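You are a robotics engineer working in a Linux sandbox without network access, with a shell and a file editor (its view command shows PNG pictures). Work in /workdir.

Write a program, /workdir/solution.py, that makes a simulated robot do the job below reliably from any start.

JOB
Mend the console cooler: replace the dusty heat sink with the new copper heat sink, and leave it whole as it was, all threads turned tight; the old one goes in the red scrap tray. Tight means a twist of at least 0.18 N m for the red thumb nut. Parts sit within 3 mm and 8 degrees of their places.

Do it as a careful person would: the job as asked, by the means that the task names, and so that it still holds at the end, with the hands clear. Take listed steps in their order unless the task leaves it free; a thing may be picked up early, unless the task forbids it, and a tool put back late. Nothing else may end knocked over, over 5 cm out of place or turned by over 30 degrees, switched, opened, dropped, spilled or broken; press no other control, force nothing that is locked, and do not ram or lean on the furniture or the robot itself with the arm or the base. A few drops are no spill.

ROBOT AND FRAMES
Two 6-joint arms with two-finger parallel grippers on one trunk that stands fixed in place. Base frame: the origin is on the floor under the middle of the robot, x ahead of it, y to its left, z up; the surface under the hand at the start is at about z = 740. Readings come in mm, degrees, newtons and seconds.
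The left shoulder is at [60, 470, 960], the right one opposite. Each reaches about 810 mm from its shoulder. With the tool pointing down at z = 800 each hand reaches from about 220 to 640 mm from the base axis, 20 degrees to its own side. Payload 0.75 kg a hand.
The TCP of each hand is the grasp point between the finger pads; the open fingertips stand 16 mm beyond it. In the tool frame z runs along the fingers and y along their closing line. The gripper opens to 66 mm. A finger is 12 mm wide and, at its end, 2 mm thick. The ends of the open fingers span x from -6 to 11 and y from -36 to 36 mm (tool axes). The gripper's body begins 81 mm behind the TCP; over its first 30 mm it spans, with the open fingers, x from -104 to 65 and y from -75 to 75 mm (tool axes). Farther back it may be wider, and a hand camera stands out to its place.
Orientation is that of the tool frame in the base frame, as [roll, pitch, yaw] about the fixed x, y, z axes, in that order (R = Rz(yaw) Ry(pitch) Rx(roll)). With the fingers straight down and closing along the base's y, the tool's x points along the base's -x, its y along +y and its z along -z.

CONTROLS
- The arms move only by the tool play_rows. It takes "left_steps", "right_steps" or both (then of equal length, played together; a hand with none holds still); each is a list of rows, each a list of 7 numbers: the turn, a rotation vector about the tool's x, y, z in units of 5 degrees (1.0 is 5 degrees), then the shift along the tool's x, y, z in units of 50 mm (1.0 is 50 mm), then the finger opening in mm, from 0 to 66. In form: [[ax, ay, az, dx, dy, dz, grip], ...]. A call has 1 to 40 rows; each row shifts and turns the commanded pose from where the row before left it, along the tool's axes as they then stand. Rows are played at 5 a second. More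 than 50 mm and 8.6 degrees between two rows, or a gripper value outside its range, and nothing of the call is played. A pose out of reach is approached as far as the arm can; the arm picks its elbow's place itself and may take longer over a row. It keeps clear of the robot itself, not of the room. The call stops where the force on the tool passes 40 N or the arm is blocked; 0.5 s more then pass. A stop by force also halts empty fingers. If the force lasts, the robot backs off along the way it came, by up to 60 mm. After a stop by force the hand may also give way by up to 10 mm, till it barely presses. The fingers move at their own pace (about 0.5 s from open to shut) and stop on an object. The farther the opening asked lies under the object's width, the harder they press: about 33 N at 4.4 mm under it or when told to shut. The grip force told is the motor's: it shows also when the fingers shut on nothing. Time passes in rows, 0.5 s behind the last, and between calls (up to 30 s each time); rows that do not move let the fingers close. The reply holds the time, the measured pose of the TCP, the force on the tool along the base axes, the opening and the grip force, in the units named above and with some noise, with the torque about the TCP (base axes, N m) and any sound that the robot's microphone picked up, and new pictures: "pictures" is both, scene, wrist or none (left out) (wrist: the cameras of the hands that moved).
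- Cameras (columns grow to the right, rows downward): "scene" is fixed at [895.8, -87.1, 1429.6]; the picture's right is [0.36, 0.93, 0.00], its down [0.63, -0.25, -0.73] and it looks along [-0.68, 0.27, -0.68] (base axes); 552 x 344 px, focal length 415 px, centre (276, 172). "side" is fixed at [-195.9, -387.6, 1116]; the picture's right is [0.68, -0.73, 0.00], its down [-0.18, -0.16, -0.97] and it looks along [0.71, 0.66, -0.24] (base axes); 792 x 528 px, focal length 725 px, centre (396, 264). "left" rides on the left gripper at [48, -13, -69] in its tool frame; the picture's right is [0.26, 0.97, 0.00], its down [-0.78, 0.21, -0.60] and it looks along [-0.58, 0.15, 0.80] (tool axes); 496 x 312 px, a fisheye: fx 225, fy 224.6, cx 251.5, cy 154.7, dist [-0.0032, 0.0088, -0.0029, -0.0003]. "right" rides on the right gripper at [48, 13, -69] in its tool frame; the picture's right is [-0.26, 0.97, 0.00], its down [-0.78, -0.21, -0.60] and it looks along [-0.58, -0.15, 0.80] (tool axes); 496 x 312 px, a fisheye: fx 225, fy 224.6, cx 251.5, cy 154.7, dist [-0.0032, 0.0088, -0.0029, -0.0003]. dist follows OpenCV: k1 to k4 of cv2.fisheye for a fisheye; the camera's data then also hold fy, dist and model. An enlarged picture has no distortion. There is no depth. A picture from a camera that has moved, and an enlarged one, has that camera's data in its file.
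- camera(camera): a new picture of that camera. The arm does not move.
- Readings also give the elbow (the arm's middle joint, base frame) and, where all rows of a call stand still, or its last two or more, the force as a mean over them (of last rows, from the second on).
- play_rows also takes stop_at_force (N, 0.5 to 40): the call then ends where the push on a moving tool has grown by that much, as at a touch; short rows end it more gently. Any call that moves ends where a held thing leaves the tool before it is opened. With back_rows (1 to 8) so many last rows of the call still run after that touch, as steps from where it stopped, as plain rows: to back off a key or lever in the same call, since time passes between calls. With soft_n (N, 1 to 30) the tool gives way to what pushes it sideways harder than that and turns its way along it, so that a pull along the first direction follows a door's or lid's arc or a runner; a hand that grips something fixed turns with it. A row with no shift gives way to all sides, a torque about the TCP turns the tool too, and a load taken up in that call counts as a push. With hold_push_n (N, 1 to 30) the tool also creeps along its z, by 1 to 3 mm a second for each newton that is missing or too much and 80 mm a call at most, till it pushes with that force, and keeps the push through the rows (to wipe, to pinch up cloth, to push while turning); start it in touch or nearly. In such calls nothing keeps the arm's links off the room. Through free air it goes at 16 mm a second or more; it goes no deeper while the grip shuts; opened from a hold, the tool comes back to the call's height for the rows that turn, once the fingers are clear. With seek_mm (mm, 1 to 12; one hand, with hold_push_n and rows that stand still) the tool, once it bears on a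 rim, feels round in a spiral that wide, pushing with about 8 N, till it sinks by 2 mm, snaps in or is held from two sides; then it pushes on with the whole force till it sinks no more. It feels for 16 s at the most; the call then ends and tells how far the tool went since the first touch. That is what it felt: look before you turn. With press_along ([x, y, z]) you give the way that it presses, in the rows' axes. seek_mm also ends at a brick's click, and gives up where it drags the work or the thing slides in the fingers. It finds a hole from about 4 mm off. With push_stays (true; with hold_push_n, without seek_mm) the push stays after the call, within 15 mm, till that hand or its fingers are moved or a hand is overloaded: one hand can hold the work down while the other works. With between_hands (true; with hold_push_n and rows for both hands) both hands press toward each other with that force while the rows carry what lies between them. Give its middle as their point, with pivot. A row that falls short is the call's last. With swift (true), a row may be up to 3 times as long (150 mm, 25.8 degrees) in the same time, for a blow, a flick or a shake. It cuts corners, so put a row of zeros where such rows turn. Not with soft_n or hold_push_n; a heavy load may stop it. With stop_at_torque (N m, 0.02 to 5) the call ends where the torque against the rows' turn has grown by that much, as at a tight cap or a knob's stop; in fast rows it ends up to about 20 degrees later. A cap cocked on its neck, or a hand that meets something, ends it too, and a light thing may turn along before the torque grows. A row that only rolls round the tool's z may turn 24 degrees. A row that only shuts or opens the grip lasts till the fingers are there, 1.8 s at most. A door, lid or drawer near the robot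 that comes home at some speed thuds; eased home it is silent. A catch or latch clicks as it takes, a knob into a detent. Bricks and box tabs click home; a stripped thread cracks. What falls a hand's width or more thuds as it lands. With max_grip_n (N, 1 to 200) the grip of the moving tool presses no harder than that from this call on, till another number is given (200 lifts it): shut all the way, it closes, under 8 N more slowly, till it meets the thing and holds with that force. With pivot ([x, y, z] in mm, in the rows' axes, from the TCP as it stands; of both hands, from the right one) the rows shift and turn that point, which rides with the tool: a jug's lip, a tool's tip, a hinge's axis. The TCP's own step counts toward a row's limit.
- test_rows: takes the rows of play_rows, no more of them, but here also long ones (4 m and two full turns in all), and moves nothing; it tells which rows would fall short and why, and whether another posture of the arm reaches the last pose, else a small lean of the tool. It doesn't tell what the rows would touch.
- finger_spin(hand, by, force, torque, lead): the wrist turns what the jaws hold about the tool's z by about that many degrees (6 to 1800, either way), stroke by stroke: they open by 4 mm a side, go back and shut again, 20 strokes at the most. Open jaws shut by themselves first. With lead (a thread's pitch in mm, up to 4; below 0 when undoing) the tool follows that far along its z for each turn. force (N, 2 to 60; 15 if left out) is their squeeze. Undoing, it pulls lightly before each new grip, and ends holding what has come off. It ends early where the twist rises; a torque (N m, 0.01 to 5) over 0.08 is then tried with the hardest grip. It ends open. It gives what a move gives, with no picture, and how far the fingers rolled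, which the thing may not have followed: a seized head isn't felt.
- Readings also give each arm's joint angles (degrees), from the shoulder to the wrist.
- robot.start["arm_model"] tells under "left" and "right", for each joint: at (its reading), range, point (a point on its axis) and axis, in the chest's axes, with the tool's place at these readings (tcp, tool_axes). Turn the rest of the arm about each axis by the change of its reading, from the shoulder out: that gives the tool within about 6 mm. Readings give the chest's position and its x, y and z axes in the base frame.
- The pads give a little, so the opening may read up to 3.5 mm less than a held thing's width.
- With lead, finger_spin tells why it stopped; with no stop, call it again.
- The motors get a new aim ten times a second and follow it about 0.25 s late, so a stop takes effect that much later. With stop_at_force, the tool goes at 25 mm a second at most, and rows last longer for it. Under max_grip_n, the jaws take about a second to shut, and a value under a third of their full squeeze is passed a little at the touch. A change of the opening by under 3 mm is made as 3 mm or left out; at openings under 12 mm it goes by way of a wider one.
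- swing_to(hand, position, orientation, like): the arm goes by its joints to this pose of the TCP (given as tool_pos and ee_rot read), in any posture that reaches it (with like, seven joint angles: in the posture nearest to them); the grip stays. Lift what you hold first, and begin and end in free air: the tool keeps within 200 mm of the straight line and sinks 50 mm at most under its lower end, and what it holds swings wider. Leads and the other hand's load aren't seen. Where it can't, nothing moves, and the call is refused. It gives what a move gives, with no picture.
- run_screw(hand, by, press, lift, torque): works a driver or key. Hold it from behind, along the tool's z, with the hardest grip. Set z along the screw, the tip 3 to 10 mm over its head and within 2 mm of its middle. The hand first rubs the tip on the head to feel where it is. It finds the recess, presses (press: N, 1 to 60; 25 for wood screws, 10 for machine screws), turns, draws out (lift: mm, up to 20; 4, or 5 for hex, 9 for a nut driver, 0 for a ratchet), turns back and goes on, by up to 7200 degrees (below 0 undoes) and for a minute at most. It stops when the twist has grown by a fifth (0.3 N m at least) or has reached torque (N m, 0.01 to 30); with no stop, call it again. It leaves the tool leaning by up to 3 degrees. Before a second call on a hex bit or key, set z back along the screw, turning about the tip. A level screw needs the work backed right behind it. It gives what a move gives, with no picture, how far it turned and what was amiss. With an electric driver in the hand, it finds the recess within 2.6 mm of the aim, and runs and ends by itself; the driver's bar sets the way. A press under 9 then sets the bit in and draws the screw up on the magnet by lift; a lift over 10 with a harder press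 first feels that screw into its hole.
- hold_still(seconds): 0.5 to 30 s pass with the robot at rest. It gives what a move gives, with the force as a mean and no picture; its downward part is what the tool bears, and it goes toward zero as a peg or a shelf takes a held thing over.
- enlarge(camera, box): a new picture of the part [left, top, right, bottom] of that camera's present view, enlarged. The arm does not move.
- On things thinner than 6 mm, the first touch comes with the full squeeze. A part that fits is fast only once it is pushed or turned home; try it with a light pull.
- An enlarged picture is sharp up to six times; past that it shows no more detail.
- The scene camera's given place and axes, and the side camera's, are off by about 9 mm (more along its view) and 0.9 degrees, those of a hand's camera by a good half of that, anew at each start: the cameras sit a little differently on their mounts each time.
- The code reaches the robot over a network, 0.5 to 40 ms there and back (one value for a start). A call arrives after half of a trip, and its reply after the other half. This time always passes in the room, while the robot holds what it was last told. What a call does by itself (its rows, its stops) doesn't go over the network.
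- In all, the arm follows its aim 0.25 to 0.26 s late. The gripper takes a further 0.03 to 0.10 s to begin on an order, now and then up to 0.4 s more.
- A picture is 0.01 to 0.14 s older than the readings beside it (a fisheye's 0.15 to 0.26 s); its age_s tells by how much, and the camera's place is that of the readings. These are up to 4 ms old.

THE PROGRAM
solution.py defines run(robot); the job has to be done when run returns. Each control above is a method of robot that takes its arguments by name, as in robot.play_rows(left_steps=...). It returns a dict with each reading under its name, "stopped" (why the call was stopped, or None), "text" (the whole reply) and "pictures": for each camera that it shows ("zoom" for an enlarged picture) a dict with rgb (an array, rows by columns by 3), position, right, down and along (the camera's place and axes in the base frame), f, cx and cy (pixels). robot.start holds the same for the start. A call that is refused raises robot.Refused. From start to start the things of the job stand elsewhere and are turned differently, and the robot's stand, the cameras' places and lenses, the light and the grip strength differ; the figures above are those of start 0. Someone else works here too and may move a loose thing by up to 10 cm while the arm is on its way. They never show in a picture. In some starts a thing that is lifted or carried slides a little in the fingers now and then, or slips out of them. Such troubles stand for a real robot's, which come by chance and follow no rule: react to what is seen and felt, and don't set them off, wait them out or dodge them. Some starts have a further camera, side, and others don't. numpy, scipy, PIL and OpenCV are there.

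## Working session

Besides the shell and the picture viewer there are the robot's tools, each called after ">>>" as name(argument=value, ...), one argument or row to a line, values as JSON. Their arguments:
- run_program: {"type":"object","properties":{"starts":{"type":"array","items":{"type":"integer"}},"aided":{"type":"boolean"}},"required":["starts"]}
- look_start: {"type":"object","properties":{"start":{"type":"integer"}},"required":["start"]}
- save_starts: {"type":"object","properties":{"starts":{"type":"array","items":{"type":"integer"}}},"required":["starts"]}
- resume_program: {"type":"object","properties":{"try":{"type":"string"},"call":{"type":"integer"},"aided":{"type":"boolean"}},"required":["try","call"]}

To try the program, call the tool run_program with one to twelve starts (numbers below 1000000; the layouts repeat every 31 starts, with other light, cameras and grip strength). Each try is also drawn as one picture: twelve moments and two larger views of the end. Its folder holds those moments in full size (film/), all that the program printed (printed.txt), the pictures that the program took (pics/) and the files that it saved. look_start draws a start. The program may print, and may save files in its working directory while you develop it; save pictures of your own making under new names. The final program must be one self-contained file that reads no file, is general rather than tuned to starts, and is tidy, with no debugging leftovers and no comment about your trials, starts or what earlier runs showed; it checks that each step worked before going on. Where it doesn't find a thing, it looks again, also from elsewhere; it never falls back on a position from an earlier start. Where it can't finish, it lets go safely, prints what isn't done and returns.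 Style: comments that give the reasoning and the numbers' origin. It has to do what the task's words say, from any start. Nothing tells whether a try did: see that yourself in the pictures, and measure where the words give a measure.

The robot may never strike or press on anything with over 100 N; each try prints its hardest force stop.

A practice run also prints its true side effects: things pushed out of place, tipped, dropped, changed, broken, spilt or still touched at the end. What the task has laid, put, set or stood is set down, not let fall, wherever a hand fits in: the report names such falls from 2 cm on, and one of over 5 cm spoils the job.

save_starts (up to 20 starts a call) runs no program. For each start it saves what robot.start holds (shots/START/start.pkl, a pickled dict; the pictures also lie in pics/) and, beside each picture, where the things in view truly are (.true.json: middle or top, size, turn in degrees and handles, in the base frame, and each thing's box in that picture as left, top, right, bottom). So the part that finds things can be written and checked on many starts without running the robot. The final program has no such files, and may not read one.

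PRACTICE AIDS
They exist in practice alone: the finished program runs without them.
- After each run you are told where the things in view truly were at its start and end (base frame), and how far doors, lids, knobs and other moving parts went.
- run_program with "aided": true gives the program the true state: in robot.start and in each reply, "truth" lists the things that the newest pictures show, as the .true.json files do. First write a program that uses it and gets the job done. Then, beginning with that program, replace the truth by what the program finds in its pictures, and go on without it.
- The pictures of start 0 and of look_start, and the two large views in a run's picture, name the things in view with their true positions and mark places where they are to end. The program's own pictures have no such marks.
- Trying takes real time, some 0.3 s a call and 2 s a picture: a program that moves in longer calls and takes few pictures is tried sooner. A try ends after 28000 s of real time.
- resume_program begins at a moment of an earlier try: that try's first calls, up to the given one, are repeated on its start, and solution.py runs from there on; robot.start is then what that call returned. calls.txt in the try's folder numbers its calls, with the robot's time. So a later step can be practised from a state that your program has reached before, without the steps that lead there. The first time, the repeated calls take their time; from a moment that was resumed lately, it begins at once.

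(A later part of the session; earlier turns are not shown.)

```bash
cd /workdir/runs; ls; cat 022*/log.txt | cut -c1-900; cat 022*/printed.txt | head -30; ls 022*
```

```text
003_start0
004_start0
005_start0
005_start1
006_start1
006_start4
007_start0
007_start1
008_start0
009_start0
010_start0
011_start0
012_start0
013_start0
014_start0
015_start0
015_start5
016_start0
017_start0
018_start0
019_start0
020_start0
021_start0
022_start0
   0   874 STEP tighten the thumb nuts
   3   876   fit p0 console 0.85 628 moved [ 0.2 -0.  -0.3 -0.1 -0.   0. ]
   7   881   grip 26.8 22.4 [-0.7, -1.2, -0.5] [366.   52.4 859.1]
  31   913 probe second thumb nut 25 2(0.6):0.07 5(0.6):0.04 9(0.4):0.07 11(0.6):0.10 14(0.6):0.07 24(0.6):0.09 27(0.5):0.08 37(0.6):0.14 40(0.8):0.10 43(0.8):0.08 53(0.9):0.16 56(1.1):0.10 59(0.9):0.11 62(0.9):0.13 65(0.7):0.10 68(1.0):0.10 71(0.9):0.13 74(0.4):0.02 83(1.5):0.19 87(1.1):0.18 89(1.6):0.20 92(1.5):0.20 96(1.3):0.15 98(1.7):0.28
  34   915   fit p1 console 0.86 545 moved [-0.2 -0.3  0.3  0.1 -0.  -0.4]
  34   915   fit p1 second thumb nut 0.75 212 moved [ 0.2  0.1 -0.7 -0.  -0.   0. ]
  34   915   rise -0.4 -> -0.2
  38   922   fit p2 console 0.89 534 moved [-0.3 -0.3  0.2  0.1  0.1 -0. ]
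  46   929   grip 26.4 22.3 [-0.2, 1.1, 0.0] [363.1 149.9 857.9]
  91   990 probe first thumb nut 25 2(0.4):-0.00 5(0.7):0.12 8(0.8):0.12 11(0.7):0.13 14(0.6):0.02 24(0.8):0.13 27(0.7):0.09 30(1.0):0.14 33(0.8):0.11 36(0.8):0.15 39(0.4):0.05 49(1.0):0.18 52(1.1):0.15 55(1.3):0.14 58(1.2):0.15 61(1.1):0.17 64(1.0):0.17 67(0.7):0.13 70(1.2):0.13 73(0.9):0.13 76(0.9):0.11 79(0.9):0.15 82(1.4):0.18 85(1.3):0.17 88(0.8):0.12 91(1.0):0.14 94(1.4):0.20 97(1.2):0.11 100(1.3):0.21 103(1.2):0.21 106(1.3):0.16 109(1.1):0.16 112(1.1):0.18 115(1.3):0.20 118(1.1):0.21 121(1.3):0.14 124(1.4):0.14 127(1.1):0.23 129(1.4):0.19 133(1.3):0.16 136(1.2):0.15 138(1.5):0.17 141(1.5):0.19 145(1.4):0.19 147(1.5):0.19
  94   992   fit p3 console 0.87 646 moved [-1.1 -0.9 -0.   0.  -0.1  0.7]
  94   992   fit p3 first thumb nut 0.74 212 moved [ 0.4  0.2 -0.   0.  -0.1 -0. ]
  94   992   rise 0.1 -> -0.1
  98   999   fit p4 console 0.85 622 moved [-0.1 -0.5 -0.2 -0.1  0.1  0. ]
 106  1007   grip 26.4 22.1 [-1.5, 2.7, -0.6] [364.7  52.1 860.1]
 120  1026    TEXT stopped in row 4 (left hand): the held thing left the tool; the commanded pose is now the measured one ['stopped in row 4 (left hand): the held thing left the tool; the commanded pose is now the measured one']
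 145  1060 probe second thumb nut 25 2(1.2):0.15 5(1.1):0.15 7(1.9):0.27 10(1.7):0.23 13(2.0):0.26 18(0.3):0.10 20(0.9):0.07 30(1.5):0.20 33(1.2):0.20 37(-0.1):-0.06 47(0.4):0.02 56(0.6):0.08 67(0.2):0.01 77(0.0):0.01 86(0.3):0.01 96(0.2):0.03 106(0.3):0.07 116(0.7):0.04 126(0.3):0.07 136(0.5):0.05 146(0.5):0.06 157(0.1):0.05 166(0.5):0.03 176(0.2):0.04 187(0.1):0.02 196(0.5):0.02 206(0.4):0.05 216(0.9):0.05 226(0.7):0.05 236(0.3):0.01 246(0.6):0.03 256(0.5):0.03 266(0.8):0.06 276(0.3):0.01 286(0.2):0.00 297(0.1):0.04 306(0.3):0.05 316(0.6):0.06 326(0.2):0.05
 148  1062   fit p5 console 0.86 671 moved [-1.3 -1.4  0.2 -0.2  0.1 -0.6]
 148  1062   fit p5 second thumb nut 0.71 125 moved [-0.3 -0.6  0.4  0.1 -0.   0. ]
 148  1062   rise -0.3 -> -0.8
 153  1075   fit p6 console 0.89 527 moved [-0.4  0.4 -0.2  0.2 -0.   0. ]
 161  1083   grip 26.4 22.8 [-0.3, -0.1, -0.3] [361.7 150.6 856.2]
 188  1120    TEXT stopped in row 4 (left hand): the held thing left the tool; the commanded pose is now the measured one ['stopped in row 4 (left hand): the held thing left the tool; the commanded pose is now the measured one']
 206  1144 probe first thumb nut 25 2(0.9):0.11 5(1.0):0.13 8(0.9):0.12 11(0.7):0.17 14(1.0):0.14 17(1.0):0.16 20(1.0):0.14 23(1.4):0.17 26(1.0):0.14 29(1.0):0.15 32(0.9):0.16 35(1.4):0.22 38(1.0):0.07 48(1.5):0.28 51(1.4):0.27 53(1.6):0.21 57(1.0):0.11 59(1.6):0.23 63(0.6):0.16 67(0.1):0.06 76(1.4):0.17 79(0.9):0.09 89(0.8):0.18 92(0.9):0.10 95(0.8):0.17 98(1.3):0.18 102(0.0):-0.01 112(0.2):0.03 122(0.4):0.08 132(0.1):0.03 142(0.3):-0.02 152(0.3):0.06 162(-0.0):-0.06 172(0.1):0.03 182(-0.0):0.04 192(0.3):0.07 202(0.2):0.04 212(0.4):0.06 221(0.8):0.10 224(1.1):0.18 227(1.1):0.16 230(1.1):0.16 233(0.9):0.13 235(1.7):0.18 238(1.5):0.19
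 209  1146   fit p7 console 0.24 668 moved [ 2.6 12.1  0.2  0.3 -0.2  2.3]
 209  1146   fit p7 console 0.78 654 moved [10.5 21.4 -0.2 -0.3  0.1 -4.1]
 209  1146   fit p7 first thumb nut 0.56 169 moved [ 0.2 -0.   0.  -0.  -0.  -0. ]
 209  1146   rise -0.3 -> -0.6
 213  1156   fit p8 console 0.85 633 moved [-0.1 -0.1  0.2  0.1 -0.1 -0.1]
 217  1161   grip 27.2 12.4 [0.5, -1.8, 0.1] [380.5  45.2 857. ]
 232  1182 probe second thumb nut 15 3(0.0):0.03 5(0.5):0.03 7(1.5):0.15 10(1.6):0.23 13(1.8):0.30 17(1.3):0.18 19(1.5):0.28 22(1.4):0.23 26(0.4):0.12 29(1.0):0.09 32(0.8):0.10 35(1.3):0.20 38(0.7):0.07 48(0.3):0.03 58(1.1):0.13
 235  1184   fit p9 console 0.89 635 moved [-1.  -1.4  0.1 -0.   0.  -1. ]
 235  1184   fit p9 second thumb nut 0.57 212 moved [ 0.3 -0.2  0.5  0.  -0.  -0. ]
 235  1184   rise -0.1 -> -0.6
 240  1196   fit p10 console 0.87 578 moved [-0.4 -0.3 -0.1  0.  -0.  -0. ]
 247  1203   grip 27.0 23.1 [1.2, -1.7, 0.0] [385.6 142.3 858.9]
 263  1224 probe first thumb nut 25 -2(-0.9):0.12 -6(-0.3):-0.01 -8(-0.6):0.07 -11(-0.8):0.11 -14(-0.8):0.08 -24(-1.2):0.15 -27(-1.0):0.15 -30(-1.0):0.15 -33(-1.0):0.10 -36(-0.6):0.11 -39(-1.3):0.17 -42(-1.2):0.12 -45(-1.2):0.18 -48(-1.0):0.14 -51(-0.6):0.12 -54(-0.5):0.06
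 266  1226   fit p11 console 0.84 612 moved [ 0.2  0.1 -0.2 -0.  -0.1 -0. ]
 266  1226   fit p11 first thumb nut 0.60 213 moved [ 0.1 -0.2  1.2  0.   0.1 -0. ]
 266  1226   rise 1.1 -> 0.2
done
cpu 3.1880391550000002
calls.txt
film
film.png
log.pkl
log.txt
pics
printed.txt
solution.py
states.pkl
```

```bash
cd /workdir/dev; cat p2_shape.py p4_fit.py p4b_find.py
```

```text
# ---------------------------------------------------------------------------
# Shapes: the edges that a camera can see, and the solids that hide them
# ---------------------------------------------------------------------------

class Shape:
    """A rigid thing: sample points on its edges, and its convex solids."""

    def __init__(self, spacing):
        self.spacing = spacing
        self.points = np.zeros((0, 3))
        self.tangents = np.zeros((0, 3))
        self.solids = []        # (outward normals, offsets) of convex bodies
        self.corners = np.zeros((0, 3))
        self.posts = []         # upright cylinders: their outline depends on the view

    def _add(self, points, tangents):
        self.points = np.vstack([self.points, points])
        self.tangents = np.vstack([self.tangents, tangents])

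    def line(self, a, b):
        a, b = np.array(a, float), np.array(b, float)
        count = max(1, round(norm(b - a) / self.spacing))
        along = (np.arange(count)[:, None] + 0.5) / count
        self._add(a + along * (b - a), np.tile((b - a) / norm(b - a), (count, 1)))

    def outline(self, corners, z):
        for a, b in zip(corners, np.roll(corners, -1, axis=0)):
            self.line((*a, z), (*b, z))

    def circle(self, x, y, z, radius):
        count = max(10, round(2 * np.pi * radius / self.spacing))
        a = (np.arange(count) + 0.5) * 2 * np.pi / count
        self._add(np.c_[x + radius * np.cos(a), y + radius * np.sin(a), np.full(count, z)],
                  np.c_[-np.sin(a), np.cos(a), np.zeros(count)])

    def prism(self, corners, low, high):
        """All edges of an upright prism."""
        self.outline(corners, low)
        self.outline(corners, high)
        for corner in corners:
            self.line((*corner, low), (*corner, high))

    def solid(self, corners):
        planes = np.unique(np.round(ConvexHull(corners).equations, 5), axis=0)
        self.solids.append((planes[:, :3], planes[:, 3]))
        self.corners = np.vstack([self.corners, corners])

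    def block(self, corners, low, high):
        self.solid([(*c, z) for c in corners for z in (low, high)])

    def box(self, corners, low, high):
        self.prism(corners, low, high)
        self.block(corners, low, high)

    def walls(self, outer, inner, high):
        for k in range(len(outer)):
            self.block([outer[k - 1], outer[k], inner[k], inner[k - 1]], 0, high)

    def post(self, x, y, radius, low, high):
        self.block(ngon(x, y, radius), low, high)
        self.posts.append((x, y, radius, low, high))

    def edges_from(self, eye):
        """Edge points and tangents, with the posts' outlines as seen from eye."""
        sides = Shape(self.spacing)
        for x, y, radius, low, high in self.posts:
            dx, dy = eye[0] - x, eye[1] - y
            if np.hypot(dx, dy) > 2 * radius:
                for sign in (1, -1):
                    a = np.arctan2(dy, dx) + sign * np.arccos(radius / np.hypot(dx, dy))
                    foot = (x + radius * np.cos(a), y + radius * np.sin(a))
                    sides.line((*foot, low), (*foot, high))
        return np.vstack([self.points, sides.points]), np.vstack([self.tangents, sides.tangents])

    def hides(self, eye, points, grow):
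        """Which of the points (own frame) lie behind the solids, these grown by grow."""
        hidden = np.zeros(len(points), bool)
        for normals, offsets in self.solids:
            at_point = points @ normals.T + offsets - grow
            at_eye = normals @ eye + offsets - grow
            with np.errstate(divide='ignore', invalid='ignore'):
                crossing = at_point / (at_point - at_eye)
            enter = np.where(at_point > 0, np.where(at_eye < 0, crossing, 2), 0).max(1)
            leave = np.where((at_point <= 0) & (at_eye > 0), crossing, 1).min(1)
            hidden |= enter < leave
        return hidden

    def distance(self, points):
        """About how far the nearest of the points (own frame) lies outside the solids."""
        return min((points @ normals.T + offsets).max(1).min() for normals, offsets in self.solids)


def rect(x, y, size_x, size_y):
    return np.array([(x + i * size_x / 2, y + j * size_y / 2)
                     for i, j in ((-1, -1), (1, -1), (1, 1), (-1, 1))])


def square(size):
    return rect(0, 0, size, size)


def ngon(x, y, radius, count=12):
    a = np.arange(count) * 2 * np.pi / count
    return np.c_[x + radius * np.cos(a), y + radius * np.sin(a)]


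# ---------------------------------------------------------------------------
# Pictures, and fitting a shape's edges to them
# ---------------------------------------------------------------------------

class View:
    """One picture with its lens. Camera axes: x right, y down, z along the view."""

    def __init__(self, picture):
        self.rgb = np.asarray(picture['rgb'])[..., :3]
        self.f, self.centre = picture['f'], np.array([picture['cx'], picture['cy']]) - 0.5
        self.dist = picture.get('dist')
        self.told = np.eye(4)
        self.told[:3, :3] = Rotation.from_matrix(
            np.c_[picture['right'], picture['down'], picture['along']]).as_matrix()
        self.told[:3, 3] = picture['position']
        self.smooth = cv2.GaussianBlur(self.rgb.astype(np.float32), (0, 0), 0.6)

    def project(self, points):
        if self.dist is None:
            return self.centre + self.f * points[..., :2] / np.maximum(points[..., 2:], 1e-3)
        side = np.maximum(np.hypot(points[..., 0], points[..., 1]), 1e-9)
        angle = np.arctan2(side, points[..., 2])
        radius = angle * (1 + sum(k * angle ** (2 * i + 2) for i, k in enumerate(self.dist)))
        return self.centre + self.f * points[..., :2] * (radius / side)[..., None]

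    def rays(self, pixels):
        flat = (np.asarray(pixels, float) - self.centre) / self.f
        if self.dist is None:
            return np.concatenate([flat, np.ones_like(flat[..., :1])], -1)
        radius = np.maximum(np.linalg.norm(flat, axis=-1, keepdims=True), 1e-9)
        angle = radius / (1 + sum(k * radius ** (2 * i + 2) for i, k in enumerate(self.dist)))
        return np.concatenate([flat / radius * np.sin(angle), np.cos(angle)], -1)

    def shows(self, points, margin=4):
        pixels = self.project(points)
        size = np.array(self.rgb.shape[1::-1])
        return (points[..., 2] > 5) & ((pixels > margin) & (pixels < size - 1 - margin)).all(-1)


def sample(image, pixels):
    pixels = pixels.astype(np.float32)
    return cv2.remap(image, pixels[..., 0], pixels[..., 1], cv2.INTER_LINEAR,
                     borderMode=cv2.BORDER_REPLICATE)


def seen_edges(view, shape, T, others):
    """The shape's edge points and tangents that the view shows, in camera axes."""
    eye = inv(T)[:3, 3]
    points, tangents = shape.edges_from(eye)
    keep = view.shows(apply(T, points)) & ~shape.hides(eye, points, -0.15)
    points = apply(T, points)
    for other, place, grow in others:
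        back = inv(place)
        keep &= ~other.hides(back[:3, 3], apply(back, points), grow)
    return points[keep], tangents[keep] @ T[:3, :3].T, keep


class Crossings:
    """The picture's edges along the normals of a shape's projected edge points."""

    STEP = 0.5      # pixels between samples of a normal

    def __init__(self, view, points, tangents, frame, reach):
        pixels = view.project(points)
        along = view.project(points + 0.05 * tangents) - pixels
        along /= np.maximum(np.linalg.norm(along, axis=1, keepdims=True), 1e-9)
        normal = along[:, ::-1] * (1, -1)
        # Pixels that each point moves along its normal per mm or degree of the frame.
        moves = [np.tile(axis, (len(points), 1)) for axis in frame[:3, :3].T]
        moves += [np.cross(np.radians(axis), points - frame[:3, 3]) for axis in frame[:3, :3].T]
        self.slope = np.stack([((view.project(points + 0.02 * m) - pixels) * normal).sum(1) / 0.02
                               for m in moves], 1)
        self.offsets = np.arange(-reach, reach + 0.1, self.STEP)
        lines = pixels[:, None] + self.offsets[None, :, None] * normal[:, None]
        profile = sum(sample(view.smooth, lines + t * along[:, None]) for t in range(-2, 3)) / 5
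        change = np.linalg.norm(ndimage.gaussian_filter1d(profile, 1.3, axis=1, order=1), axis=2)
        change /= self.STEP
        left, mid, right = change[:, :-2], change[:, 1:-1], change[:, 2:]
        peak = (mid > left) & (mid >= right)
        fine = 0.5 * (left - right) / np.minimum(left - 2 * mid + right, -1e-9)
        self.where = self.offsets[1:-1] + self.STEP * np.clip(fine, -0.5, 0.5)
        # Contrast is taken relative to the brightness, so that dark parts count as well. Grain
        # gives about 0.01 a pixel, a clear edge 0.1 and more.
        contrast = mid / (profile[:, 1:-1].mean(2) + 40)
        self.strength = np.where(peak, contrast ** 2 / (contrast ** 2 + 0.04 ** 2), 0)

    def scores(self, steps, width):
        """How well the edges agree after each of the steps, blurred by width pixels."""
        table = self.strength.copy()
        for k in range(1, int(2.5 * width / self.STEP) + 1):
            faded = self.strength * np.exp(-0.5 * (k * self.STEP / width) ** 2)
            table[:, k:] = np.maximum(table[:, k:], faded[:, :-k])
            table[:, :-k] = np.maximum(table[:, :-k], faded[:, k:])
        table[:, 0] = table[:, -1] = 0
        column = np.rint((steps @ self.slope.T - self.offsets[1]) / self.STEP).astype(int)
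        return table[np.arange(len(table)), np.clip(column, 0, table.shape[1] - 1)].sum(1)

    def nearest(self, step, width):
        """For each point its best edge near where the step takes it, and that edge's weight."""
        miss = self.where - (self.slope @ step)[:, None]
        weight = self.strength * np.exp(-0.5 * (miss / width) ** 2)
        rows, best = np.arange(len(miss)), weight.argmax(1)
        return self.where[rows, best], weight[rows, best]


class Fit:
    """A fitted pose, and the share of its seen edge points that were found."""

    def __init__(self, T, share=0.0, count=0):
        self.T, self.share, self.count = T, share, count


def fit_shape(view, shape, guess, frame, sigma, others=()):
    """Pose of the shape in camera axes.

    The guess is taken to be off by sigma: three shifts along, and three turns about, the
    axes of frame. Others lists (shape, pose, grow) of what may stand in front. A random
    search on ever sharper edges finds the right neighbourhood, weighted least squares
    does the rest.
    """
    sigma = np.asarray(sigma, float)
    random = np.random.default_rng(0)
    total = np.zeros(6)

    def placed(step):
        return frame @ pose(step[:3], step[3:]) @ inv(frame) @ guess

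    def look(reach):
        points, tangents, _ = seen_edges(view, shape, placed(total), others)
        if len(points) < 12:
            return None
        return Crossings(view, points, tangents, frame @ shift(*total[:3]), reach)

    def settle(edges, step, widths):
        for width in widths:
            where, weight = edges.nearest(step, width)
            # Neighbouring points err together, so each counts as if off by 1.5 pixels.
            weighted = edges.slope.T * weight / 1.5 ** 2
            hessian = weighted @ edges.slope + np.diag(sigma ** -2)
            step = np.linalg.solve(hessian, weighted @ where - total / sigma ** 2)
        return step, weight

    edges = look(2)
    if edges is None:
        return Fit(guess)
    blur = float(np.median(np.linalg.norm(edges.slope * sigma, axis=1)))
    for share in (1.0, 0.4):
        edges = look(np.clip(3.5 * blur * share, 6, 70))
        if edges is None:
            return Fit(guess)
        scatter, steps = sigma * share, np.zeros((1, 6))
        width = max(0.35 * blur * share, 1.0)
        while True:
            steps = np.vstack([steps, steps[random.integers(len(steps), size=1500)]
                               + scatter * random.normal(size=(1500, 6))])
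            score = edges.scores(steps, width) - (((total + steps) / sigma) ** 2).sum(1)
            steps = steps[np.argsort(-score)[:40]]
            if width <= 1.0:
                break
            width, scatter = max(0.65 * width, 1.0), 0.55 * scatter
        steps = np.array([settle(edges, s, (2.5, 1.8, 1.3, 1.0))[0] for s in steps[::4]])
        total = total + steps[np.argmax(
            edges.scores(steps, 0.9) - (((total + steps) / sigma) ** 2).sum(1))]
    for _ in range(2):
        edges = look(5)
        if edges is None:
            return Fit(guess)
        step, weight = settle(edges, np.zeros(6), (1.2, 1.0, 0.9, 0.9))
        total = total + step
    return Fit(placed(total), float(weight.mean()), len(weight))


# ---------------------------------------------------------------------------
# Looking for a thing anywhere: the picture is laid flat and matched with the thing's top
# ---------------------------------------------------------------------------

class TopView:
    """A picture laid out on the plane z = 0 of a frame: rows along y, columns along x."""

    def __init__(self, view, frame, xs, ys, others=()):
        self.frame, self.xs, self.ys, self.mm = frame, xs, ys, xs[1] - xs[0]
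        x, y = np.meshgrid(xs, ys)
        points = apply(inv(view.pose) @ frame, np.stack([x, y, 0 * x], -1))
        pixels = view.project(points)
        # The picture is smoothed to the grid's fineness, so that fine patterns don't alias.
        fine = view.f * self.mm / max(abs((inv(frame) @ view.pose)[2, 3]), 50)
        self.rgb = sample(cv2.GaussianBlur(view.smooth, (0, 0), max(0.3 * fine, 0.3)), pixels)
        self.seen = view.shows(points)
        for shape, place, grow in others:
            self.seen[self.seen] = ~shape.hides(inv(place)[:3, 3],
                                                apply(inv(place), points[self.seen]), grow)
        dy, dx = [ndimage.gaussian_filter(self.rgb, (1, 1, 0), order=order) /
                  (self.rgb.mean(2, keepdims=True) + 40) for order in ((1, 0, 0), (0, 1, 0))]
        # An edge's direction is kept as a doubled angle, since its sense does not matter.
        field = ((dx + 1j * dy) ** 2).sum(2)
        self.edges = field / (np.abs(field) + 0.04 ** 2) * self.seen
        logs = np.log(cv2.GaussianBlur(self.rgb, (0, 0), 1.5) + 10)
        self.colour = np.stack([logs[..., 0] - logs[..., 1], logs[..., 2] - logs[..., 1],
                                logs.mean(2)], -1)

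    def likeness(self, colour, spread=(0.17, 0.17, 0.8)):
        """From 0 to 1. Light and colour cast move a colour by about the spread."""
        return np.exp(-0.5 * (((self.colour - colour) / spread) ** 2).sum(2)) * self.seen

    def matches(self, thing, count=3):
        """The likeliest poses of the thing, if its top lies in this plane, best first."""
        top = np.abs(thing.shape.points[:, 2] - thing.size[2]) < 3.5
        points, tangents = thing.shape.points[top], thing.shape.tangents[top]
        inside = np.mgrid[-0.45:0.45:12j, -0.45:0.45:12j, 1:1:1j].reshape(3, -1).T * thing.size
        half = int(norm(thing.size[:2]) / 2 / self.mm) + 3
        edges = ndimage.gaussian_filter(self.edges, 0.8).astype(np.complex64)
        maps = (edges.real.copy(), edges.imag.copy(), self.likeness(thing.colour).astype(np.float32))

        def gathered(image, where, weights):
            kernel = np.zeros((2 * half + 1,) * 2, np.float32)
            cells = np.rint(where[:, :2] / self.mm).astype(int) + half
            np.add.at(kernel, (cells[:, 1], cells[:, 0]), weights / len(where))
            return cv2.filter2D(image, -1, kernel, borderType=cv2.BORDER_CONSTANT)

        # Each step turns the thing's far end by about two cells.
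        yaws = np.arange(0, min(thing.period, 180), min(np.degrees(2.0 / half), 6))
        best, best_yaw = np.zeros(self.seen.shape), np.zeros(self.seen.shape)
        for yaw in yaws:
            turned, along = apply(rot_z(yaw), points), apply(rot_z(yaw), tangents)
            across = -(along[:, 0] + 1j * along[:, 1]) ** 2
            agree = gathered(maps[0], turned, across.real) + gathered(maps[1], turned, across.imag)
            score = (agree + 0.2) * (gathered(maps[2], apply(rot_z(yaw), inside), 1.0) + 0.03)
            best_yaw[score > best] = yaw
            best = np.maximum(best, score)
        poses = []
        for _ in range(count):
            row, column = np.unravel_index(best.argmax(), best.shape)
            poses.append((best[row, column], self.frame @ pose(
                (self.xs[column], self.ys[row], -thing.size[2]), (0, 0, best_yaw[row, column]))))
            cv2.circle(best, (int(column), int(row)), int(0.7 * min(thing.size[:2]) / self.mm) + 3, 0, -1)
        return poses
```

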